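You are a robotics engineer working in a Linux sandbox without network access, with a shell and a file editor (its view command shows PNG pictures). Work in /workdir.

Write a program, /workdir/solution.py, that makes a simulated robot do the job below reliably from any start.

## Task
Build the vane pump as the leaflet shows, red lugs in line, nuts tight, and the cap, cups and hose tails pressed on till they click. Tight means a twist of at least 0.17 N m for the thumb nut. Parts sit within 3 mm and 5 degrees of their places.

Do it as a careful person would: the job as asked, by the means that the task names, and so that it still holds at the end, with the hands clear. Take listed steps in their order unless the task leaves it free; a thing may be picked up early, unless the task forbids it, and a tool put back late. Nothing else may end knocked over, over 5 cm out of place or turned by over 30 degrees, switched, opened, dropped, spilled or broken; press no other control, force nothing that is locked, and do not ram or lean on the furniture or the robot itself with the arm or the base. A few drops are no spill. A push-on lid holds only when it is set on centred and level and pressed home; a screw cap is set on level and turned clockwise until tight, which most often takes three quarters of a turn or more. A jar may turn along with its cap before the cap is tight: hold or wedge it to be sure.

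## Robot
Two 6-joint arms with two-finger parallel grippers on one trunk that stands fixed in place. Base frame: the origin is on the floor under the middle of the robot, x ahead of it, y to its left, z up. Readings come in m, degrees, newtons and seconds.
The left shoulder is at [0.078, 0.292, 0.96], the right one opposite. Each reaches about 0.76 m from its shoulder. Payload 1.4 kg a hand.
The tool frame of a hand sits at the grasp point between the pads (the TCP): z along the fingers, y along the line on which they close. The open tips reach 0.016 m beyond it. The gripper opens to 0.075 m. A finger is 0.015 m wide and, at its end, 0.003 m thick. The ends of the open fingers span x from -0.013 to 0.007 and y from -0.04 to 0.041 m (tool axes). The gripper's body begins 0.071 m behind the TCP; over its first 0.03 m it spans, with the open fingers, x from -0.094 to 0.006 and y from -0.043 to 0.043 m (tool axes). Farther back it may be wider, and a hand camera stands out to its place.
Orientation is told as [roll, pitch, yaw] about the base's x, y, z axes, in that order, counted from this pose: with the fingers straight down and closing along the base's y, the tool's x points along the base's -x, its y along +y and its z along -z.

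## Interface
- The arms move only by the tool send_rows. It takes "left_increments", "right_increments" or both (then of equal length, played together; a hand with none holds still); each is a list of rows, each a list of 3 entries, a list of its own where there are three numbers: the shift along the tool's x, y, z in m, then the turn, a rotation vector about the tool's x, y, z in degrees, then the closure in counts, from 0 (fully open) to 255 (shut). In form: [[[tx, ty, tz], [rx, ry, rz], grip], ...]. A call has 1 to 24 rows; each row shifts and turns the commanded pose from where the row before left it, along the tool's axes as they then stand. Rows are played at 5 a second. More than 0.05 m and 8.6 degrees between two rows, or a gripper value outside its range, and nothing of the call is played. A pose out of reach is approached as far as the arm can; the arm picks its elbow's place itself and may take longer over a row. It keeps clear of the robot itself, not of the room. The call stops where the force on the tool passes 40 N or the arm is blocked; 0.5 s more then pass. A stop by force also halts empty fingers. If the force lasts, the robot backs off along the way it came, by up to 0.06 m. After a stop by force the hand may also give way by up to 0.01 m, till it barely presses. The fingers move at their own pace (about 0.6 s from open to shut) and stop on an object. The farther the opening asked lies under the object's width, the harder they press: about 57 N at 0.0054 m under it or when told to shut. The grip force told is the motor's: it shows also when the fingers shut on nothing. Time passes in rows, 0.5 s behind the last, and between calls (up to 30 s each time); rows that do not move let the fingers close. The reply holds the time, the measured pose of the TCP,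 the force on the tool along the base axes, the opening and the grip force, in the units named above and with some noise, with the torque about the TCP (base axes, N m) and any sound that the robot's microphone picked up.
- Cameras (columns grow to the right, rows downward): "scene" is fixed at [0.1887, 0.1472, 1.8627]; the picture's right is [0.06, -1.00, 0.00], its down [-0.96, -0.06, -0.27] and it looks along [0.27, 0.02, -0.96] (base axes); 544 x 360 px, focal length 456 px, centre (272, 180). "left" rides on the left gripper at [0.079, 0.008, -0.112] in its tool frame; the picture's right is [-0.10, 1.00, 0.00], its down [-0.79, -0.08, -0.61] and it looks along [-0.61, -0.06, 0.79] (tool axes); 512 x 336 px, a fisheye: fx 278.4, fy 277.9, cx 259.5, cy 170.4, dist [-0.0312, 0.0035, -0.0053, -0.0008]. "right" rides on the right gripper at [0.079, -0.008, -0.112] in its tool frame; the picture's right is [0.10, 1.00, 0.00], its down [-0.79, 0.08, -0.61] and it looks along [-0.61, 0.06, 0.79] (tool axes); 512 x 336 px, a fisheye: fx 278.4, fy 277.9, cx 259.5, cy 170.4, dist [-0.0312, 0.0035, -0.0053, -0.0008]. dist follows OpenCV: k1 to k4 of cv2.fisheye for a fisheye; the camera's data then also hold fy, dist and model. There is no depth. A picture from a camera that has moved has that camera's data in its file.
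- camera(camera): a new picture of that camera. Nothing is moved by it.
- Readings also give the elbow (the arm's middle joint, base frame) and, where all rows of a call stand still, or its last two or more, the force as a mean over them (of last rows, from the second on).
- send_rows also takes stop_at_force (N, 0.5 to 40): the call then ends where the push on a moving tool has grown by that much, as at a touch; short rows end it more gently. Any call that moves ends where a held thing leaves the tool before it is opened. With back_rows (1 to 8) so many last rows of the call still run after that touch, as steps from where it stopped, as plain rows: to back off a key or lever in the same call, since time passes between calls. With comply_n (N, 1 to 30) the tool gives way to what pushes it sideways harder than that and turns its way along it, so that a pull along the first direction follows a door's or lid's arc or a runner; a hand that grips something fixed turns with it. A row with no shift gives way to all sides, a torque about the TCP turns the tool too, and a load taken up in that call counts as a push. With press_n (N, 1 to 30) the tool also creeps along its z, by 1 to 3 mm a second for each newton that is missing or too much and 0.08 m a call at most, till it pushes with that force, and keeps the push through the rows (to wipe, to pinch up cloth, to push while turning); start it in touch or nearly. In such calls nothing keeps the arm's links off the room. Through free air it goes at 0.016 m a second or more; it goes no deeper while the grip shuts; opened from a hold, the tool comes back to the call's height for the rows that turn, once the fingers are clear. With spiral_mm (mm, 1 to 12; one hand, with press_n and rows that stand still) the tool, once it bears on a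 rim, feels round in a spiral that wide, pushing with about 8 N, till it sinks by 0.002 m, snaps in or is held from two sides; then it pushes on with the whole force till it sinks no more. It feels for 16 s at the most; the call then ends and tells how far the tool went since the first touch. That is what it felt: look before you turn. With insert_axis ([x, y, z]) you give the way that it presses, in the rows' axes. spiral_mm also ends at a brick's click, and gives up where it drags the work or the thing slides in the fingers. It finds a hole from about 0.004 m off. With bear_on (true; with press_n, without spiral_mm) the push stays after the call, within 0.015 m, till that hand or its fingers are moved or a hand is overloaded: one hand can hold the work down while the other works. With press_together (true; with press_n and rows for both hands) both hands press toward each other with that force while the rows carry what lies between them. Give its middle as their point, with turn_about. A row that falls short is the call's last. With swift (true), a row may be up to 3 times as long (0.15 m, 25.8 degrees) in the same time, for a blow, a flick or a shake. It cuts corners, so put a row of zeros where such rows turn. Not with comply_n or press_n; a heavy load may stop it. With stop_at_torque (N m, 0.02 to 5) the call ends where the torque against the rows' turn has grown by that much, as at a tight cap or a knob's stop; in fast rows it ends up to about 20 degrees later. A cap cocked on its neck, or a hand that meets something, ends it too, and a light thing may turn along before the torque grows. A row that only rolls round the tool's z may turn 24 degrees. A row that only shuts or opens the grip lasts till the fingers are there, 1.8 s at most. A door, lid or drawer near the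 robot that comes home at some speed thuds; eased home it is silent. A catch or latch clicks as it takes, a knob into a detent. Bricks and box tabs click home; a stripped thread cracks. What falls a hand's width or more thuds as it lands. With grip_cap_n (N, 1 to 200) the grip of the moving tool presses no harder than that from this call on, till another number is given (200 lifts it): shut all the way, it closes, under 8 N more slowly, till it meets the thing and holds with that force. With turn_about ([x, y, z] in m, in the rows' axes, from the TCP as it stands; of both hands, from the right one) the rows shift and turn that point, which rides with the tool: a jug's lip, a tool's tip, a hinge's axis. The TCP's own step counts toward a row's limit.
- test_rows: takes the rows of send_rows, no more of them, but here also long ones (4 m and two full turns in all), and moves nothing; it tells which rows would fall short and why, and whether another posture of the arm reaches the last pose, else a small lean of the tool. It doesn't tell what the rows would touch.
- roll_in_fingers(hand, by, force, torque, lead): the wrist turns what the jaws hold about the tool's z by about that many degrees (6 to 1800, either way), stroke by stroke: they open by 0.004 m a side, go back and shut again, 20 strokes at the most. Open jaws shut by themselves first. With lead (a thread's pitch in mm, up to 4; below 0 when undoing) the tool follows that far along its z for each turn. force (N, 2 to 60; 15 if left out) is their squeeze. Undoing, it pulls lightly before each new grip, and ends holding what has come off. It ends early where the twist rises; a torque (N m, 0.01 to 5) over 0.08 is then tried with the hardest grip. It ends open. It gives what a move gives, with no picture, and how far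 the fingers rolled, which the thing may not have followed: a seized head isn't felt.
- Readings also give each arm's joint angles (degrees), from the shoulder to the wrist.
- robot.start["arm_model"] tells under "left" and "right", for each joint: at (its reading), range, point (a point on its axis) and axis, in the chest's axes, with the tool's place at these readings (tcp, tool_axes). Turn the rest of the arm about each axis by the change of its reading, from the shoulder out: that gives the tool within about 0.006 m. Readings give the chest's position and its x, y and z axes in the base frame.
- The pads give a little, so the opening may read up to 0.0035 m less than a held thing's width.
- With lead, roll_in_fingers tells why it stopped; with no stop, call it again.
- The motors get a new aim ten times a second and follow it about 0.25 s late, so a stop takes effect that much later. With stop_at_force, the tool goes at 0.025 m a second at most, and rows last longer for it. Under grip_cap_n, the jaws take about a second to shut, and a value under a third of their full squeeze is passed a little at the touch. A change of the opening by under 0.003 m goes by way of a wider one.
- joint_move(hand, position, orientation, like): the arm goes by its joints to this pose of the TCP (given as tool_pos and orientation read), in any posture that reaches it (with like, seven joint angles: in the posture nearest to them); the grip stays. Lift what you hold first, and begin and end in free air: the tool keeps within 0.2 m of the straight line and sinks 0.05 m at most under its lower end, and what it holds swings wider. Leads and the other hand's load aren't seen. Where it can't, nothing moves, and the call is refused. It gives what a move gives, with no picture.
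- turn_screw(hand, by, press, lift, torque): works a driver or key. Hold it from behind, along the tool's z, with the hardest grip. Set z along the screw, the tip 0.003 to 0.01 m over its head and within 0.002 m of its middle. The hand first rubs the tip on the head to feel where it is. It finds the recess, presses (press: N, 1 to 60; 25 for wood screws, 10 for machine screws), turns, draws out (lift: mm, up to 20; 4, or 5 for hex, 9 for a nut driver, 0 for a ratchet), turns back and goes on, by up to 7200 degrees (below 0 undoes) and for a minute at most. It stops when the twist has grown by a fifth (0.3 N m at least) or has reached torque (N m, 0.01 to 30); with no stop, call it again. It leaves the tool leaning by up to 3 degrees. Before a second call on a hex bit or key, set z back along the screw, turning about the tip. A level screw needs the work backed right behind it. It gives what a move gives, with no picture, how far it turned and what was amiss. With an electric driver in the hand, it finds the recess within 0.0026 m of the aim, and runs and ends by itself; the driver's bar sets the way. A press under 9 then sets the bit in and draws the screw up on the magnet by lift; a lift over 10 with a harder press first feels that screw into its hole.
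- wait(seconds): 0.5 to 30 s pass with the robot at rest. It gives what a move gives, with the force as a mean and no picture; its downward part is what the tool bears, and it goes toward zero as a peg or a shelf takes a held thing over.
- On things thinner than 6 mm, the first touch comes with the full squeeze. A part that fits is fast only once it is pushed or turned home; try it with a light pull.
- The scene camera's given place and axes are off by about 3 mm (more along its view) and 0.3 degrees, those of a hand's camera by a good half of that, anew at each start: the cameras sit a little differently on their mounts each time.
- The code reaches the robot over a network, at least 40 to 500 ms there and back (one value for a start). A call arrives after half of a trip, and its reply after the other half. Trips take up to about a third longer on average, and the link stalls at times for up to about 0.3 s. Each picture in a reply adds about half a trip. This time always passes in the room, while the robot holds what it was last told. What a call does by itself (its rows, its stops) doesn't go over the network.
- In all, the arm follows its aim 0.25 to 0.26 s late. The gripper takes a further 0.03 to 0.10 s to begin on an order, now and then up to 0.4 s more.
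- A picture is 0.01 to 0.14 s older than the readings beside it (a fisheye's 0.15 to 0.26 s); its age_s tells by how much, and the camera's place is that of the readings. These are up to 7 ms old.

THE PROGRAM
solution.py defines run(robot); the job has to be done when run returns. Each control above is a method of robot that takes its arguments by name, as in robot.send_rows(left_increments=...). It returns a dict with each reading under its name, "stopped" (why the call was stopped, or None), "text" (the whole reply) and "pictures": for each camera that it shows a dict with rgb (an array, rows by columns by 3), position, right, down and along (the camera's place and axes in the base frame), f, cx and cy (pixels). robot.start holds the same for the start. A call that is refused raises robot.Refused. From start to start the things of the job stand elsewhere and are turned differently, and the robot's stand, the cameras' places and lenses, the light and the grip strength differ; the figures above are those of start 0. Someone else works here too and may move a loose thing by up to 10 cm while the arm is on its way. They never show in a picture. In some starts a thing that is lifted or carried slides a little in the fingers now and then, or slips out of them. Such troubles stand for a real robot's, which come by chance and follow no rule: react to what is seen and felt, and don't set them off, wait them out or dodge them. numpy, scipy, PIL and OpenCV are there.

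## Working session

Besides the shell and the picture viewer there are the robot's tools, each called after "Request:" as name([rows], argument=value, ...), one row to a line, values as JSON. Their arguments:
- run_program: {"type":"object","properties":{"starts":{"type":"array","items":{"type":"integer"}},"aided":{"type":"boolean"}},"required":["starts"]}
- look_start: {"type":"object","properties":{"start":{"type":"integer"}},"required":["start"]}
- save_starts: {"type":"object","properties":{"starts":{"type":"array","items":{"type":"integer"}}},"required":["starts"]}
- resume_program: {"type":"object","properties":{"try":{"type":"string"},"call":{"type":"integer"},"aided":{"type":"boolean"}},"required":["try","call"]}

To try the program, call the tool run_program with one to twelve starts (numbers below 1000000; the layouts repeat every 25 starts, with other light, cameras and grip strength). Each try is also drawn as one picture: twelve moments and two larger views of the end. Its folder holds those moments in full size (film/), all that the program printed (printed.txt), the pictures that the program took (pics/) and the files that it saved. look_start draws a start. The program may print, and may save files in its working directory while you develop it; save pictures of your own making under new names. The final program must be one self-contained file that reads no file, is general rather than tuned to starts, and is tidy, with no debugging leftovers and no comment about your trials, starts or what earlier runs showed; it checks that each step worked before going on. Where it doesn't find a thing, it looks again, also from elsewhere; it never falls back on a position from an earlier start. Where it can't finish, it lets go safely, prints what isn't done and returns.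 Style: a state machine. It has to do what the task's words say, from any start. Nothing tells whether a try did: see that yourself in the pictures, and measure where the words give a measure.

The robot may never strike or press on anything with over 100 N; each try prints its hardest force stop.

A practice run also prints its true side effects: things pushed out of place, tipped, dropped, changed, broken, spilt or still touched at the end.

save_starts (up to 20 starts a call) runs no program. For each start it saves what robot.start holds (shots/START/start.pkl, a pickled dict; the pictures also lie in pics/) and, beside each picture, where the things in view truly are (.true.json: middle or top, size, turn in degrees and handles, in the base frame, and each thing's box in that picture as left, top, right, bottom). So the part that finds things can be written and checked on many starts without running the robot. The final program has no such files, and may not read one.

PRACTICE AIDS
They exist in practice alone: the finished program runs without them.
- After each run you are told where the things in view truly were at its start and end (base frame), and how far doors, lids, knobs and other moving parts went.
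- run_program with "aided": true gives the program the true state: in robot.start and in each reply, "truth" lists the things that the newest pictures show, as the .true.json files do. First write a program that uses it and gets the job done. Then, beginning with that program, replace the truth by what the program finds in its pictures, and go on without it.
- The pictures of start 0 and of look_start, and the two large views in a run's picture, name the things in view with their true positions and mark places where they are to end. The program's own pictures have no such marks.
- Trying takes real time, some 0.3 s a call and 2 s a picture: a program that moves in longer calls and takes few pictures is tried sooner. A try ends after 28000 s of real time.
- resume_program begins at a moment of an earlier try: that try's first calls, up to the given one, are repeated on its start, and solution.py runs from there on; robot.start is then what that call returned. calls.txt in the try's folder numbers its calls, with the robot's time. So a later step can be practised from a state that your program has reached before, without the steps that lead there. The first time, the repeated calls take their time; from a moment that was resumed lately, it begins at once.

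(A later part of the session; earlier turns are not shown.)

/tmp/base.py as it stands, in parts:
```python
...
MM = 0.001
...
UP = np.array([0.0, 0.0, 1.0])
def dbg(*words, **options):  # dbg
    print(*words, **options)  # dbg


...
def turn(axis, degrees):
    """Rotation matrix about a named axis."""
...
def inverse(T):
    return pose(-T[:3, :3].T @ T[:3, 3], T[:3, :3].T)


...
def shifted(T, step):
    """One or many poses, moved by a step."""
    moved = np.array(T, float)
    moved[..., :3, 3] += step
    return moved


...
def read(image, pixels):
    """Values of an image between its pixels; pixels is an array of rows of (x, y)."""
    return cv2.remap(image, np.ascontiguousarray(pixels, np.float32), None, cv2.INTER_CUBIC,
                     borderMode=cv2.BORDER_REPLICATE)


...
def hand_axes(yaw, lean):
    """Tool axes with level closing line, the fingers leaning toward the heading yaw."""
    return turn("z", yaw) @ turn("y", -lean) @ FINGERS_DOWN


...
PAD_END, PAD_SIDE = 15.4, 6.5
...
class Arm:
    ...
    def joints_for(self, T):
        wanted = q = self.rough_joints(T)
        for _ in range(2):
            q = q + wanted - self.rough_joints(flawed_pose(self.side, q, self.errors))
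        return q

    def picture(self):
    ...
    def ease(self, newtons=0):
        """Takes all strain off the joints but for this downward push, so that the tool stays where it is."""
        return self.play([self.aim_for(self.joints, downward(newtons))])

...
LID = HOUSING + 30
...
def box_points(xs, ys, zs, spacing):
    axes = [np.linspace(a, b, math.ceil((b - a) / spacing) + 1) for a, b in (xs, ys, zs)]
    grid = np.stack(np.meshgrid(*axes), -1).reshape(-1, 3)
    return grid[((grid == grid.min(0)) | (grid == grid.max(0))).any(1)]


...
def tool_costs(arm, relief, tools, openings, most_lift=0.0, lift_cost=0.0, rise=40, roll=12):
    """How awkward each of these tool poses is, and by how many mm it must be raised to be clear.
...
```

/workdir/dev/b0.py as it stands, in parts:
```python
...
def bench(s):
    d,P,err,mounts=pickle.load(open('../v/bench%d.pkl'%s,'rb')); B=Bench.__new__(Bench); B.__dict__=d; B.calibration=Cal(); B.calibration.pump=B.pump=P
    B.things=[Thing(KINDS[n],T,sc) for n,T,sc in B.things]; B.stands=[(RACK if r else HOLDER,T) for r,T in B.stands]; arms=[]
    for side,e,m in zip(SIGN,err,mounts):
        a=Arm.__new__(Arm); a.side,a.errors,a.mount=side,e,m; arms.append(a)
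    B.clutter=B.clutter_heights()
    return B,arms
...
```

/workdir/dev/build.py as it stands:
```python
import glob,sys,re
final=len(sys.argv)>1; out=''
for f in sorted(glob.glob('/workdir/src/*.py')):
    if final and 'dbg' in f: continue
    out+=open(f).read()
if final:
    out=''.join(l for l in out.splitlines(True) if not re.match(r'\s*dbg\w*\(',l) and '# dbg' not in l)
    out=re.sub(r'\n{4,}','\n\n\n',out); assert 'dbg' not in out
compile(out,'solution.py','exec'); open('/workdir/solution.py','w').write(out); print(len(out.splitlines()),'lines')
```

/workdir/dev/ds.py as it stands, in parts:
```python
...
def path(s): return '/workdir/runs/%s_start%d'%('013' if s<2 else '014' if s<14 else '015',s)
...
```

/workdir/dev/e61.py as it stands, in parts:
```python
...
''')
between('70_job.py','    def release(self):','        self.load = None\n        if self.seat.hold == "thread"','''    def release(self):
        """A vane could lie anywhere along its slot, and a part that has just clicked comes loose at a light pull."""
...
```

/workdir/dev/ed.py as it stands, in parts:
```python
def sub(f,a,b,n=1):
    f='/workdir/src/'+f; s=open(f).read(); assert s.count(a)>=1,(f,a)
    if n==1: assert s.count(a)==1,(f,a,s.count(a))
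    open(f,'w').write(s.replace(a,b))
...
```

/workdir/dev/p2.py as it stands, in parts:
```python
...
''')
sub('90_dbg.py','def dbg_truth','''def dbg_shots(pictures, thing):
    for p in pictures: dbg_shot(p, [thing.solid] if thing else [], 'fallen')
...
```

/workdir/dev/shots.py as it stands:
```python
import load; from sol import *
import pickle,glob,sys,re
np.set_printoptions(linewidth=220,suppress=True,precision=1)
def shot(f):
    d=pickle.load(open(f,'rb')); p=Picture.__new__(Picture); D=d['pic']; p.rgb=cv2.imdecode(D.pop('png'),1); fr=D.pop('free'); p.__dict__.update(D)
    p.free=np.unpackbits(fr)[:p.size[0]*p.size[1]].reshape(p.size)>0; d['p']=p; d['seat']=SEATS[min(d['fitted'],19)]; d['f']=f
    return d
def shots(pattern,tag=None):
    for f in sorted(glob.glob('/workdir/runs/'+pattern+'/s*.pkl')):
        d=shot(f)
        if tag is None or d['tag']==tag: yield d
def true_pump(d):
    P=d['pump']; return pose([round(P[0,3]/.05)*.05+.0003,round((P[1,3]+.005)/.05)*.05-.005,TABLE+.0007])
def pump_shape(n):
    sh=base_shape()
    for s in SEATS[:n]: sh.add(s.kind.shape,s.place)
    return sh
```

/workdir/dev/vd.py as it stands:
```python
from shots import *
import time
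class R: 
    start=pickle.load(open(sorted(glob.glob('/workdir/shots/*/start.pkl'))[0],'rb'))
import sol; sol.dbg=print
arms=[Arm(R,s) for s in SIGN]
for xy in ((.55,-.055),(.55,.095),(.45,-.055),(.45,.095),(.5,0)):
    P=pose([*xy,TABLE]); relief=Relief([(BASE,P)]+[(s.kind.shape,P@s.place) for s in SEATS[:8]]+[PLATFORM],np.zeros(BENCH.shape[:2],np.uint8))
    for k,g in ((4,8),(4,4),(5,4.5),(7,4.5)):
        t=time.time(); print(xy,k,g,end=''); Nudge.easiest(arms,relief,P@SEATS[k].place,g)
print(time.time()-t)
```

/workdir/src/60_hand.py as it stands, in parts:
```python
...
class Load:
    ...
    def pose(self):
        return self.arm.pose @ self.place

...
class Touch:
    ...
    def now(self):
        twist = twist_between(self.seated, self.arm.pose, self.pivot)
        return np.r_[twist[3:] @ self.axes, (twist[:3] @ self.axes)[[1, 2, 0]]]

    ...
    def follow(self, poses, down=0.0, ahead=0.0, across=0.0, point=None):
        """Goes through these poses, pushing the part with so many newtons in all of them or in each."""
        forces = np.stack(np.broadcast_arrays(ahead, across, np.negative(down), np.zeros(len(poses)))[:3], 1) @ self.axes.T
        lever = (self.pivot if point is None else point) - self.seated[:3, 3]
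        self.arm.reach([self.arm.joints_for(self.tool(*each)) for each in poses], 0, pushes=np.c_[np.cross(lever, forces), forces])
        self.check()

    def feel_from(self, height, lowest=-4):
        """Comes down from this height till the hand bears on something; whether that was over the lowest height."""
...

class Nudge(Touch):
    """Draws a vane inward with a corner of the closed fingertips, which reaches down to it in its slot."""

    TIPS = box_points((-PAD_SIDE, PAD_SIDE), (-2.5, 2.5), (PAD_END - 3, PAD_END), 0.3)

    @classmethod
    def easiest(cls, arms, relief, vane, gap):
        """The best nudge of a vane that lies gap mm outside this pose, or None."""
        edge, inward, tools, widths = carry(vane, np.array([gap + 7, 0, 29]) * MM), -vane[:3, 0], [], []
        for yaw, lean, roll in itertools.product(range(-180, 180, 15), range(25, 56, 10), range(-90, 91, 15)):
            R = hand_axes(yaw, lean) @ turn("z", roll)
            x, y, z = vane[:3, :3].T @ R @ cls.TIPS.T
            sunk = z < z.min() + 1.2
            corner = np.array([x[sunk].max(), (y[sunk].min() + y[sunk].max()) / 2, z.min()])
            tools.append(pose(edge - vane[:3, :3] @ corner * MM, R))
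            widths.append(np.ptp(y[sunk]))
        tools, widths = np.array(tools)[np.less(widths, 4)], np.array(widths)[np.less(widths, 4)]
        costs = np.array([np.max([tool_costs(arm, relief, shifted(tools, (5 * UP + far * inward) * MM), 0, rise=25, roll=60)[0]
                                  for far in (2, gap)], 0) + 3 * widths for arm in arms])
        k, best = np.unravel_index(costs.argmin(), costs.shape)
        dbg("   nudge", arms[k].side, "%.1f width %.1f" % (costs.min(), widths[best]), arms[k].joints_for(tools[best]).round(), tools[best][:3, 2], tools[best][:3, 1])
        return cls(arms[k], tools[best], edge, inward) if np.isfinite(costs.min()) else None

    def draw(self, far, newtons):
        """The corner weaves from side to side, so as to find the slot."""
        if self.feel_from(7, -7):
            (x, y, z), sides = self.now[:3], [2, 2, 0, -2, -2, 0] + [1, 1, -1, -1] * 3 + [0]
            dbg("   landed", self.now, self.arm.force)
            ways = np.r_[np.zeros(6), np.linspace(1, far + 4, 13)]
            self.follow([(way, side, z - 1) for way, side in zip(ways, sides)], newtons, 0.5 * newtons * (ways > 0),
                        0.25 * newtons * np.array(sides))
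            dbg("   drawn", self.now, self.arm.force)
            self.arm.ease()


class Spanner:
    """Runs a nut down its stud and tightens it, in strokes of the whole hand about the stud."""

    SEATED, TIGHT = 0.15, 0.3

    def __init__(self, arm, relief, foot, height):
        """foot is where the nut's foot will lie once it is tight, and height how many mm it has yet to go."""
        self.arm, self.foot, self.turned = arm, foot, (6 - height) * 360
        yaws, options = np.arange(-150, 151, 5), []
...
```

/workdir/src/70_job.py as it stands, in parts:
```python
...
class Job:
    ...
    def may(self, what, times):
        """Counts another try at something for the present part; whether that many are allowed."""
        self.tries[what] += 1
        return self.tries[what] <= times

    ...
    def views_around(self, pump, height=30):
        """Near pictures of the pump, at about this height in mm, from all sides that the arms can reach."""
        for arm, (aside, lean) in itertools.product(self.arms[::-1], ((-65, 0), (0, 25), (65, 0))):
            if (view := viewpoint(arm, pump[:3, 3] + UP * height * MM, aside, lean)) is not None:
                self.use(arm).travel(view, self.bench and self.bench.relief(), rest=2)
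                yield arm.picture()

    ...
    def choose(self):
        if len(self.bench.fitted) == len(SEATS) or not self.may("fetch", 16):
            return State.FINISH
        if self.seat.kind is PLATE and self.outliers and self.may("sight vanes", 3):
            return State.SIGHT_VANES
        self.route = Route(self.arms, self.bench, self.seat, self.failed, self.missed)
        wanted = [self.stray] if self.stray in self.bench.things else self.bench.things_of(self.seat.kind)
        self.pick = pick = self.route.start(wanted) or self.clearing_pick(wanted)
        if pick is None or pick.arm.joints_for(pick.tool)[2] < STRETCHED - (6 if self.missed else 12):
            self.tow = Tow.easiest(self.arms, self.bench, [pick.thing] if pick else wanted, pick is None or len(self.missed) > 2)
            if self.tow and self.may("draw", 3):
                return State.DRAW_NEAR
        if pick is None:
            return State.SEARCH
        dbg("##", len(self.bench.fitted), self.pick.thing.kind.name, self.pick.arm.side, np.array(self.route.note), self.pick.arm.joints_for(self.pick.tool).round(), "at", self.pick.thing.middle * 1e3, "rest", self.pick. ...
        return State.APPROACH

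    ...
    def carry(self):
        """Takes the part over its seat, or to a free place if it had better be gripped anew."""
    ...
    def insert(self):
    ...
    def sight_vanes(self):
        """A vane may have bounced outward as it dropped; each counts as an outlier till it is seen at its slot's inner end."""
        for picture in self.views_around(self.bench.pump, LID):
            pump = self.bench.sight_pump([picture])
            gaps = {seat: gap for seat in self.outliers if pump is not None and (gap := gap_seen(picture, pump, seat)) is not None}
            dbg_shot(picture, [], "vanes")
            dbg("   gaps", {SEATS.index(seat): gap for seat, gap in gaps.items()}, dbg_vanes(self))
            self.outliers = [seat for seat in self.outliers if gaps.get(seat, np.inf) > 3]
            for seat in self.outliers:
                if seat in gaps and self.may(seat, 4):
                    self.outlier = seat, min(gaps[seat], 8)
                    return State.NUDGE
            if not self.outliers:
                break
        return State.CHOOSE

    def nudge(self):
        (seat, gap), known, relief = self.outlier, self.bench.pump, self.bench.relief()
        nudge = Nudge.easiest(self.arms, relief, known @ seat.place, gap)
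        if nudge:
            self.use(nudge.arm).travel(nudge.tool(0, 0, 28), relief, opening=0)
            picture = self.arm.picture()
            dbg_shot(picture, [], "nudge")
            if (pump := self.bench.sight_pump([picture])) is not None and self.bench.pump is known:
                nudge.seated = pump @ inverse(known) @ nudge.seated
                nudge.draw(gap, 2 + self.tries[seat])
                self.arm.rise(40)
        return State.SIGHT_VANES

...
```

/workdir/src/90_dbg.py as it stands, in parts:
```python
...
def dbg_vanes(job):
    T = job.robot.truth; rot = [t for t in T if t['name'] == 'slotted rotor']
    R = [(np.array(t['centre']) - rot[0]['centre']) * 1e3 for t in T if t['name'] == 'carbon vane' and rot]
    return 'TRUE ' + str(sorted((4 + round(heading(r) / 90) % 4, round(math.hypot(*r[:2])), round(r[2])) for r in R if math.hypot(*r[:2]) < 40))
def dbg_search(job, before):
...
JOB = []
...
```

```bash
cd /workdir; grep -v "settle\|shot\|  pump \|^#" runs/066_start230/log.txt | cut -c1-150
```

```text
   gaps {5: np.float64(4.5), 6: np.float64(0.0), 7: np.float64(4.75)} TRUE [(4, 27, 0), (5, 24, 0), (6, 20, 0), (7, 25, 0)]
   nudge left 8.4 width 2.4 [ 48.  45.  78.  32. 115.   9.] [ 0.6  0.  -0.8] [0.4 0.9 0.3]
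   landed [ 1.1 -0.4  0.9 -0.2 -0.   0.2] [ 1.8 -2.7  2.3]
   drawn [11.4  0.8 -0.5 -0.8  0.   0.1] [-0.6  1.6  1.9]
   gaps {5: np.float64(4.0), 7: np.float64(5.75)} TRUE [(4, 27, 0), (5, 24, 0), (6, 20, 0), (7, 25, 0)]
   nudge left 8.4 width 2.4 [ 48.  45.  78.  32. 115.   9.] [ 0.6  0.  -0.8] [0.4 0.9 0.3]
   landed [ 0.7 -1.9  1.2 -0.1 -0.2 -0.3] [ 0.1 -0.5  1. ]
   drawn [ 6.8 -2.7 -0.5  0.2 -0.1 -0.8] [-2.2  4.5  3.4]
   gaps {5: np.float64(0.0), 7: np.float64(6.0)} TRUE [(4, 27, 0), (5, 20, 0), (6, 20, 0), (7, 25, 0)]
   nudge right 9.1 width 2.6 [ 37.  34.  97.  27. 117.  19.] [ 0.6 -0.1 -0.8] [-0.2  0.9 -0.3]
   landed [ 0.7  0.7  1.3 -0.1  0.2  0.1] [-0.8 -0.3  1.3]
   drawn [ 9.  -1.7  0.4  0.1 -0.3 -0. ] [-2.3 -3.4  2.6]
   gaps {7: np.float64(0.0)} TRUE [(4, 27, 0), (5, 20, 0), (6, 20, 0), (7, 19, 0)]
   gaps {} TRUE [(4, 27, 0), (5, 20, 0), (6, 20, 0), (7, 19, 0)]
   gaps {4: np.float64(7.5)} TRUE [(4, 27, 0), (5, 20, 0), (6, 20, 0), (7, 19, 0)]
   nudge left 8.5 width 2.1 [ 35.  42.  88.  11.  63. -48.] [ 0.2 -0.7 -0.7] [1.  0.1 0.2]
   landed [-0.8 -1.5 -1.   0.  -0.   0.1] [-1.1 -1.1  0.3]
   drawn [14.3  0.5 -1.4 -0.9 -0.   0.1] [1.5 1.  2.8]
   gaps {} TRUE [(4, 27, 0), (5, 20, 0), (6, 20, 0), (7, 20, 0)]
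   gaps {} TRUE [(4, 27, 0), (5, 20, 0), (6, 20, 0), (7, 20, 0)]
   gaps {4: np.float64(7.5)} TRUE [(4, 27, 0), (5, 20, 0), (6, 20, 0), (7, 20, 0)]
   nudge left 8.5 width 2.1 [ 35.  42.  88.  11.  63. -48.] [ 0.2 -0.7 -0.7] [1.  0.1 0.2]
   landed [-0.7  0.2 -0.4  0.4 -0.1  0.4] [ 1.  -0.1  6.7]
   drawn [16.1  0.9 -1.7 -0.7 -0.3  0.3] [ 3.6 -0.5  4.9]
   gaps {} TRUE [(4, 27, 0), (5, 20, 0), (6, 20, 0), (7, 20, 0)]
   gaps {} TRUE [(4, 27, 0), (5, 20, 0), (6, 20, 0), (7, 20, 0)]
   gaps {4: np.float64(7.75)} TRUE [(4, 27, 0), (5, 20, 0), (6, 20, 0), (7, 20, 0)]
   nudge left 8.5 width 2.1 [ 35.  42.  88.  11.  63. -48.] [ 0.2 -0.7 -0.7] [1.  0.1 0.2]
   landed [-0.2 -0.2  0.8 -0.1  0.  -0.1] [-2.9  0.7  0.7]
   drawn [16.7 -0.1 -2.2 -1.4 -0.3  0.3] [2.  0.7 5.3]
   gaps {} TRUE [(4, 27, 0), (5, 20, 0), (6, 20, 0), (7, 20, 0)]
   gaps {} TRUE [(4, 27, 0), (5, 20, 0), (6, 20, 0), (7, 20, 0)]
   gaps {4: np.float64(8.0)} TRUE [(4, 27, 0), (5, 20, 0), (6, 20, 0), (7, 20, 0)]
   nudge left 8.5 width 2.1 [ 35.  42.  88.  11.  63. -48.] [ 0.2 -0.7 -0.7] [1.  0.1 0.2]
   landed [-0.5 -1.3 -1.1  0.1  0.2 -0.2] [-0.2  0.3 -0.8]
   drawn [ 4.5  1.1 -4.   1.5  0.5  0.4] [ 7.7 -2.8  2.4]
   gaps {} TRUE [(4, 27, 0), (5, 20, 0), (6, 20, 0), (7, 20, 0)]
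   gaps {} TRUE [(4, 27, 0), (5, 20, 0), (6, 20, 0), (7, 20, 0)]
   gaps {4: np.float64(8.75)} TRUE [(4, 27, 0), (5, 20, 0), (6, 20, 0), (7, 20, 0)]
   gaps {4: np.float64(8.5)} TRUE [(4, 27, 0), (5, 20, 0), (6, 20, 0), (7, 20, 0)]
   gaps {4: np.float64(8.0)} TRUE [(4, 27, 0), (5, 20, 0), (6, 20, 0), (7, 20, 0)]
   gaps {} TRUE [(4, 27, 0), (5, 20, 0), (6, 20, 0), (7, 20, 0)]
Fitted 8 of 20 parts
Not done: end plate, thumb nut, thumb nut, thumb nut, ball bearing, bearing cap, felt filter, felt filter, filter cup, filter cup, blue hose tail, red
Not seen in its place: carbon vane
real 360
```

```bash
cd /workdir && python - <<'E'
import sys; sys.path.insert(0,'dev')
from ed import *
s=open('src/60_hand.py').read()
a=s.index('class Nudge(Touch):'); b=s.index('class Spanner:')
s=s[:a]+'''class Nudge(Touch):
    """Draws a vane inward with a corner of the closed fingertips, which reaches down to it in its slot.

    The corner bears on the vane's outer end, for anywhere else it would only tip it."""

    TIPS = box_points((-PAD_SIDE, PAD_SIDE), (-2.5, 2.5), (PAD_END - 3, PAD_END), 0.3)

    @classmethod
    def easiest(cls, arms, relief, vane, gap):
        """The best nudge of a vane that lies gap mm outside this pose, or None."""
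        end, inward, tools, blunt = carry(vane, np.array([gap + 6.5, 0, 29]) * MM), -vane[:3, 0], [], []
        for yaw, lean, roll in itertools.product(range(-180, 180, 15), range(25, 56, 10), range(-90, 91, 15)):
            R = hand_axes(yaw, lean) @ turn("z", roll)
            x, y, z = vane[:3, :3].T @ R @ cls.TIPS.T
            sunk, lowest = z < z.min() + 1.2, z.argmin()
            tools.append(pose(end - vane[:3, :3] @ [x[lowest], (y[sunk].min() + y[sunk].max()) / 2, z[lowest]] * MM, R))
            blunt.append(np.ptp(y[sunk]) + x[sunk].max() - x[lowest])
        tools, blunt = np.array(tools)[np.less(blunt, 6)], np.array(blunt)[np.less(blunt, 6)]
        costs = np.array([np.max([tool_costs(arm, relief, shifted(tools, (5 * UP + far * inward) * MM), 0, rise=25, roll=60)[0]
                                  for far in (2, gap)], 0) + 3 * blunt for arm in arms])
        k, best = np.unravel_index(costs.argmin(), costs.shape)
        dbg("   nudge", arms[k].side, "%.1f blunt %.1f" % (costs.min(), blunt[best]), arms[k].joints_for(tools[best]).round(), tools[best][:3, 2], tools[best][:3, 1])
        return cls(arms[k], tools[best], end, inward) if np.isfinite(costs.min()) else None

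    def draw(self, far):
        """The corner weaves a little from side to side, so as to stay in the slot."""
        if self.feel_from(7, -7):
            ways, sides, z = np.linspace(0, far + 3, 12), np.tile([0, 0.7, 0, -0.7], 3), self.now[2]
            dbg("   landed", self.now, self.arm.force)
            self.follow([(way, side, z - 1) for way, side in zip(ways, sides)], 3.5, 1.5 * (ways > 0), sides)
            dbg("   drawn", self.now, self.arm.force)
            dbg(self.arm.picture() and "   touching", dbg_vanes(JOB[0]))
            self.arm.ease()


'''+s[b:]
open('src/60_hand.py','w').write(s)
sub('70_job.py','''        for picture in self.views_around(self.bench.pump, LID):
''','''        for picture in itertools.chain([self.arm.picture()], self.views_around(self.bench.pump, LID)):
''')
sub('70_job.py','''                nudge.seated = pump @ inverse(known) @ nudge.seated
                nudge.draw(gap, 2 + self.tries[seat])
''','''                aside = nudge.axes[:, 1] * (0, 0, 1.2, -1.2, 0)[self.tries[seat] - 1] * MM
                nudge.seated = shifted(pump @ inverse(known) @ nudge.seated, aside)
                nudge.draw(gap)
''')
sub('70_job.py','self.may(seat, 4)','self.may(seat, 5)')
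sub('70_job.py','self.may("sight vanes", 3)','self.may("sight vanes", 2)')
sub('90_dbg.py','''round(math.hypot(*r[:2])), round(r[2])) for r in R if''','''round(math.hypot(*r[:2])), round(r[2]), t) for r, t in zip(R, [t['tilt'] for t in T if t['name'] == 'carbon vane']) if''')
E
cd dev && python vd.py && python ve.py 065_start230
```

```text
(0.55, -0.055) 4 8   nudge right 11.1 blunt 2.2 [ 14.  65.  47.  49.  37. -67.] [ 0.   0.8 -0.6] [-1.  0.  0.]
(0.55, -0.055) 4 4   nudge right 10.8 blunt 2.2 [ 14.  63.  50.  47.  37. -66.] [ 0.   0.8 -0.6] [-1.  0.  0.]
(0.55, -0.055) 5 4.5   nudge left 10.5 blunt 2.6 [ 35.  54.  62.  30. 101.  32.] [ 0.6 -0.1 -0.8] [ 0.   1.  -0.1]
(0.55, -0.055) 7 4.5   nudge right 9.8 blunt 2.4 [ 27.  43.  81.  23. 105.  23.] [ 0.6  0.  -0.8] [0. 1. 0.]
(0.55, 0.095) 4 8   nudge right 14.1 blunt 3.5 [ 30.  66.  48.  20.  55. -29.] [ 0.2  0.8 -0.6] [-1.   0.3  0. ]
(0.55, 0.095) 4 4   nudge right 14.0 blunt 3.5 [ 30.  65.  50.  18.  55. -29.] [ 0.2  0.8 -0.6] [-1.   0.3  0. ]
(0.55, 0.095) 5 4.5   nudge left 10.3 blunt 2.6 [19. 38. 91. 15. 92. 18.] [ 0.6 -0.1 -0.8] [ 0.   1.  -0.1]
(0.55, 0.095) 7 4.5   nudge left 9.8 blunt 2.4 [ 29.  45.  78.  25. 106.  25.] [ 0.6  0.  -0.8] [0. 1. 0.]
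(0.45, -0.055) 4 8   nudge right 9.0 blunt 2.4 [ 24.  43.  81.  41.  58. -62.] [ 0.   0.6 -0.8] [-1.  0.  0.]
(0.45, -0.055) 4 4   nudge right 9.0 blunt 2.4 [ 24.  42.  82.  40.  58. -61.] [ 0.   0.6 -0.8] [-1.  0.  0.]
(0.45, -0.055) 5 4.5   nudge left 10.5 blunt 2.6 [ 42.  37.  93.  18. 105.  38.] [ 0.6 -0.1 -0.8] [ 0.   1.  -0.1]
(0.45, -0.055) 7 4.5   nudge right 9.8 blunt 2.4 [ 34.  27. 109.  14. 108.  29.] [ 0.6  0.  -0.8] [0. 1. 0.]
(0.45, 0.095) 4 8   nudge right 8.8 blunt 2.1 [ 36.  55.  64.  31.  55. -44.] [ 0.   0.7 -0.7] [-1.  0.  0.]
(0.45, 0.095) 4 4   nudge right 8.8 blunt 2.1 [ 36.  54.  66.  30.  55. -44.] [ 0.   0.7 -0.7] [-1.  0.  0.]
(0.45, 0.095) 5 4.5   nudge left 10.4 blunt 2.6 [ 24.  21. 119.   5.  95.  23.] [ 0.6 -0.1 -0.8] [ 0.   1.  -0.1]
(0.45, 0.095) 7 4.5   nudge left 9.9 blunt 2.4 [ 36.  29. 106.  16. 109.  31.] [ 0.6  0.  -0.8] [0. 1. 0.]
(0.5, 0) 4 8   nudge right 9.0 blunt 2.1 [ 24.  56.  61.  41.  50. -57.] [ 0.   0.7 -0.7] [-1.  0.  0.]
(0.5, 0) 4 4   nudge right 9.0 blunt 2.1 [ 24.  55.  63.  40.  50. -57.] [ 0.   0.7 -0.7] [-1.  0.  0.]
(0.5, 0) 5 4.5   nudge left 10.4 blunt 2.6 [ 33.  38.  92.  17. 100.  30.] [ 0.6 -0.1 -0.8] [ 0.   1.  -0.1]
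(0.5, 0) 7 4.5   nudge right 9.9 blunt 2.4 [ 36.  41.  85.  24. 109.  31.] [ 0.6  0.  -0.8] [0. 1. 0.]
0.1329023838043213
2786 lines
```

Request:
resume_program(try="065_start230", call=244, aided=true)

```text
start 230: the program ran to its end; ended at 482 s after 34 calls; force stops 0; side effects: none; picture: runs/067_start230/film.png
truly, at the start (base frame, m): slotted rotor middle [0.299, 0.064, 0.755], turned -105.0 degrees; cylinder ring middle [0.491, 0.142, 0.755], turned -99.0 degrees; end plate middle [0.595, 0.335, 0.75], turned -143.0 degrees; carbon vane middle [0.343, 0.32, 0.763], turned -22.0 degrees; carbon vane middle [0.331, 0.29, 0.763], turned -22.0 degrees; carbon vane middle [0.319, 0.26, 0.763], turned -22.0 degrees; carbon vane middle [0.307, 0.231, 0.763], turned -22.0 degrees; dowel pin middle [0.538, -0.015, 0.754], turned 62.0 degrees; ball bearing middle [0.271, -0.083, 0.744], turned -142.0 degrees; felt filter middle [0.703, -0.307, 0.753], turned -127.0 degrees; felt filter middle [0.463, -0.256, 0.753], turned 45.0 degrees; thumb nut middle [0.443, -0.453, 0.752], turned -176.0 degrees; thumb nut middle [0.587, -0.166, 0.752], turned 61.0 degrees; thumb nut middle [0.375, -0.379, 0.769], turned 37.0 degrees; blue hose tail middle [0.597, -0.25, 0.761], turned 99.0 degrees; red hose tail middle [0.536, -0.45, 0.761], turned 75.0 degrees
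truly, at the end (base frame, m): slotted rotor middle [0.447, -0.055, 0.807], turned -89.0 degrees; cylinder ring middle [0.447, -0.055, 0.807], turned -90.0 degrees; end plate middle [0.595, 0.335, 0.75], turned -143.0 degrees; carbon vane middle [0.447, -0.035, 0.807], turned -89.0 degrees; carbon vane middle [0.467, -0.055, 0.807], turned 1.0 degrees; carbon vane middle [0.427, -0.055, 0.807], turned 1.0 degrees; carbon vane middle [0.447, -0.074, 0.807], turned -89.0 degrees; ball bearing middle [0.271, -0.083, 0.744], turned -142.0 degrees; felt filter middle [0.703, -0.307, 0.753], turned -127.0 degrees; felt filter middle [0.463, -0.256, 0.753], turned 45.0 degrees; thumb nut middle [0.443, -0.453, 0.752], turned -176.0 degrees; thumb nut middle [0.587, -0.166, 0.752], turned 61.0 degrees; thumb nut middle [0.375, -0.379, 0.769], turned 37.0 degrees; blue hose tail middle [0.597, -0.25, 0.761], turned 99.0 degrees; red hose tail middle [0.536, -0.45, 0.761], turned 75.0 degrees; bearing cap middle [0.534, -0.239, 0.757], turned 71.0 degrees
fitted 8 calls 34 real 90
```

```bash
cd /workdir; grep -v "settle\|shot\|  pump \|^#\|Not done" $(ls -d runs/* | tail -1)/log.txt | sed 's/np.float64//g' | cut -c1-150
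```

```text
   gaps {4: (8.0), 6: (0.0), 7: (6.5)} TRUE [(4, 27, 0, 0), (6, 20, 0, 0), (7, 25, 0, 0)]
   nudge right 9.0 blunt 2.4 [ 23.  44.  78.  44.  58. -60.] [ 0.   0.6 -0.8] [-1.  0.  0.]
   landed [-0.2 -0.7  1.9  0.1  0.   0. ] [ 0.1 -0.8  0.8]
   drawn [ 9.7 -2.6  1.3  0.1  0.1 -0.6] [4.6 0.3 3. ]
   touching TRUE [(4, 19, 0, 1), (6, 20, 0, 0), (7, 25, 0, 0)]
   gaps {4: (0.0), 7: (7.0)} TRUE [(4, 19, 0, 0), (6, 20, 0, 0), (7, 25, 0, 0)]
   nudge right 9.9 blunt 2.4 [ 33.  28. 108.  16. 108.  30.] [ 0.6  0.  -0.8] [0. 1. 0.]
   landed [-0.4 -0.7  1.7  0.2 -0.1 -0.1] [-0.6  0.5  0.8]
   drawn [ 7.6 -0.6  1.   0.3 -0.3 -0.1] [-3.4 -3.8  2.9]
   touching TRUE [(4, 20, 0, 0), (5, 24, 0, 0), (6, 20, 0, 0), (7, 19, 0, 2)]
   gaps {5: (4.0), 7: (0.0)} TRUE [(4, 20, 0, 0), (5, 24, 0, 0), (6, 20, 0, 0), (7, 19, 0, 0)]
   nudge left 10.5 blunt 2.6 [ 43.  37.  92.  18. 105.  35.] [ 0.6 -0.1 -0.8] [ 0.   1.  -0.1]
   landed [ 0.6  0.2  1.2 -0.  -0.1 -0.1] [ 1.5 -2.1 -0.7]
   drawn [ 7.1 -1.4 -0.4 -0.  -0.1 -0.3] [0.1 1.8 4. ]
   touching TRUE [(4, 20, 0, 0), (5, 20, 0, 1), (6, 20, 0, 0), (7, 19, 0, 0)]
   gaps {5: (0.0)} TRUE [(4, 20, 0, 0), (5, 20, 0, 0), (6, 20, 0, 0), (7, 19, 0, 0)]
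Fitted 8 of 20 parts
real 90
```

```bash
cd /workdir && rm -rf src_067 && cp -r src src_067 && cd dev && python ve.py 065_start204
```

```text
2786 lines
left 23 0.0028573911947657104
right 25 0.0025637498840521624
```

Request:
resume_program(try="065_start204", call=286, aided=true)

```text
start 204: the program ran to its end; ended at 540 s after 25 calls; force stops 0; side effects: none; picture: runs/068_start204/film.png
truly, at the start (base frame, m): slotted rotor middle [0.355, 0.185, 0.755], turned -174.0 degrees; cylinder ring middle [0.639, 0.183, 0.755], turned -111.0 degrees; end plate middle [0.668, 0.337, 0.75], turned 171.0 degrees; carbon vane middle [0.466, 0.271, 0.763], turned 17.0 degrees; carbon vane middle [0.475, 0.241, 0.763], turned 17.0 degrees; carbon vane middle [0.485, 0.21, 0.763], turned 17.0 degrees; carbon vane middle [0.494, 0.18, 0.763], turned 17.0 degrees; dowel pin middle [0.429, -0.139, 0.754], turned 84.0 degrees; ball bearing middle [0.35, -0.341, 0.744], turned 58.0 degrees; felt filter middle [0.62, -0.394, 0.753], turned -137.0 degrees; felt filter middle [0.703, -0.12, 0.753], turned -61.0 degrees; thumb nut middle [0.365, -0.273, 0.752], turned -146.0 degrees; thumb nut middle [0.402, -0.186, 0.752], turned -33.0 degrees; thumb nut middle [0.705, -0.347, 0.752], turned 47.0 degrees; blue hose tail middle [0.498, -0.474, 0.75], turned 5.0 degrees; red hose tail middle [0.455, -0.461, 0.761], turned -93.0 degrees
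truly, at the end (base frame, m): slotted rotor middle [0.547, -0.055, 0.807], turned 179.0 degrees; cylinder ring middle [0.547, -0.055, 0.807], turned -90.0 degrees; end plate middle [0.668, 0.337, 0.75], turned 171.0 degrees; carbon vane middle [0.547, -0.035, 0.807], turned -91.0 degrees; carbon vane middle [0.526, -0.054, 0.807], turned -2.0 degrees; carbon vane middle [0.546, -0.074, 0.807], turned 89.0 degrees; carbon vane middle [0.568, -0.055, 0.807], turned 0.0 degrees; ball bearing middle [0.35, -0.341, 0.744], turned 58.0 degrees; felt filter middle [0.62, -0.394, 0.753], turned -137.0 degrees; felt filter middle [0.703, -0.12, 0.753], turned -61.0 degrees; thumb nut middle [0.365, -0.273, 0.752], turned -146.0 degrees; thumb nut middle [0.402, -0.186, 0.752], turned -33.0 degrees; thumb nut middle [0.705, -0.347, 0.752], turned 47.0 degrees; blue hose tail middle [0.498, -0.474, 0.75], turned 5.0 degrees; red hose tail middle [0.455, -0.461, 0.761], turned -93.0 degrees; bearing cap middle [0.395, 0.007, 0.757], turned -143.0 degrees
fitted 8 calls 25 real 61
```

```bash
cd /workdir; grep -v "settle\|shot\|  pump \|^#\|Not done" $(ls -d runs/* | tail -1)/log.txt | sed 's/np.float64//g' | cut -c1-150
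```

```text
   gaps {4: (1.5), 6: (1.75), 7: (7.0)} TRUE [(4, 21, 0, 0), (5, 23, 0, 0), (6, 21, 0, 0), (7, 25, 0, 0)]
   nudge right 9.8 blunt 2.4 [ 26.  43.  82.  22. 103.  21.] [ 0.6  0.  -0.8] [0. 1. 0.]
   landed [-0.1 -0.9  0.6 -0.2 -0.1  0. ] [-0.6 -0.6  1.2]
   drawn [ 9.2 -0.9 -0.5  0.3 -0.1  0.3] [-3.5 -3.3  3. ]
   touching TRUE [(5, 23, 0, 0), (6, 21, 0, 0), (7, 20, 0, 2)]
   gaps {5: (4.25), 7: (0.0)} TRUE [(5, 23, 0, 0), (6, 21, 0, 0), (7, 20, 0, 0)]
   nudge left 10.5 blunt 2.6 [ 34.  57.  56.  36. 100.  30.] [ 0.6 -0.1 -0.8] [ 0.   1.  -0.1]
   landed [ 0.2  2.3  0.   0.  -0.1  0.2] [-1.4  0.3  2.3]
   drawn [ 7.9 -1.2 -0.5 -0.2 -0.2 -0.2] [-4.7  5.5  5.1]
   touching TRUE [(4, 21, 0, 0), (5, 19, 0, 1), (6, 21, 0, 0), (7, 20, 0, 0)]
   gaps {5: (0.0)} TRUE [(4, 21, 0, 0), (5, 20, 0, 0), (6, 21, 0, 0), (7, 19, 0, 0)]
Fitted 8 of 20 parts
real 61
```

```bash
cd /workdir && wc -l src/* && cat dev/build.py && cat dev/lint.py
```

```text
    20 src/00_head.py
   432 src/10_geo.py
   387 src/20_arm.py
   188 src/30_parts.py
    38 src/35_seats.py
    96 src/40_cal.py
    74 src/45_find.py
   302 src/47_things.py
   299 src/50_plan.py
   426 src/60_hand.py
   473 src/70_job.py
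    51 src/90_dbg.py
  2786 total
import glob,sys,re
final=len(sys.argv)>1; out=''
for f in sorted(glob.glob('/workdir/src/*.py')):
    if final and 'dbg' in f: continue
    out+=open(f).read()
if final:
    out=''.join(l for l in out.splitlines(True) if not re.match(r'\s*dbg\w*\(',l) and '# dbg' not in l)
    out=re.sub(r'\n{4,}','\n\n\n',out); assert 'dbg' not in out
compile(out,'solution.py','exec'); open('/workdir/solution.py','w').write(out); print(len(out.splitlines()),'lines')
import ast,collections,re,sys
src=open('/workdir/solution.py').read(); tree=ast.parse(src)
loads=collections.Counter(); attrs=collections.Counter()
for n in ast.walk(tree):
    if isinstance(n,ast.Name) and isinstance(n.ctx,ast.Load): loads[n.id]+=1
    if isinstance(n,ast.Attribute) and isinstance(n.ctx,ast.Load): attrs[n.attr]+=1
for n in ast.walk(tree):
    if isinstance(n,(ast.FunctionDef,ast.ClassDef)) and not loads[n.name] and not attrs[n.name] and not n.name.startswith('__') and n.name.upper() not in src: print('unused def',n.name,n.lineno)
    if isinstance(n,ast.Attribute) and isinstance(n.ctx,ast.Store) and not attrs[n.attr]: print('unused attr',n.attr,n.lineno)
    if isinstance(n,ast.Import):
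        for a in n.names:
            if not loads[a.asname or a.name]: print('unused import',a.name)
    if isinstance(n,ast.FunctionDef):
        L={m.id for m in ast.walk(n) if isinstance(m,ast.Name) and isinstance(m.ctx,ast.Load)}
        S={m.id for m in ast.walk(n) if isinstance(m,ast.Name) and isinstance(m.ctx,ast.Store)}|{a.arg for a in n.args.args}
        for s in S-L-{'_','self','cls'}: print('unused local',s,'in',n.name,n.lineno)
for n in tree.body:
    if isinstance(n,ast.Assign):
        for m in ast.walk(n):
            if isinstance(m,ast.Name) and isinstance(m.ctx,ast.Store) and not loads[m.id]: print('unused global',m.id,m.lineno)
for n in ast.walk(tree):
    if isinstance(n,ast.ClassDef):
        for b in n.body:
            if isinstance(b,ast.Assign):
                for m in ast.walk(b):
                    if isinstance(m,ast.Name) and isinstance(m.ctx,ast.Store) and not attrs[m.id] and not loads[m.id]: print('unused class attr',m.id,m.lineno)
print('long lines', collections.Counter(min(len(l)//10*10,150) for l in src.splitlines() if len(l)>120))
for i,l in enumerate(src.splitlines(),1):
    if re.search(r'truth|open\(|pickle|print\(|\btrial|start \d|\brun \d|TODO|debug',l): print(i,l.strip()[:140])
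    if '#' in l and not l.strip().startswith('# ---'): print('comment',i,l.strip()[:140])
```

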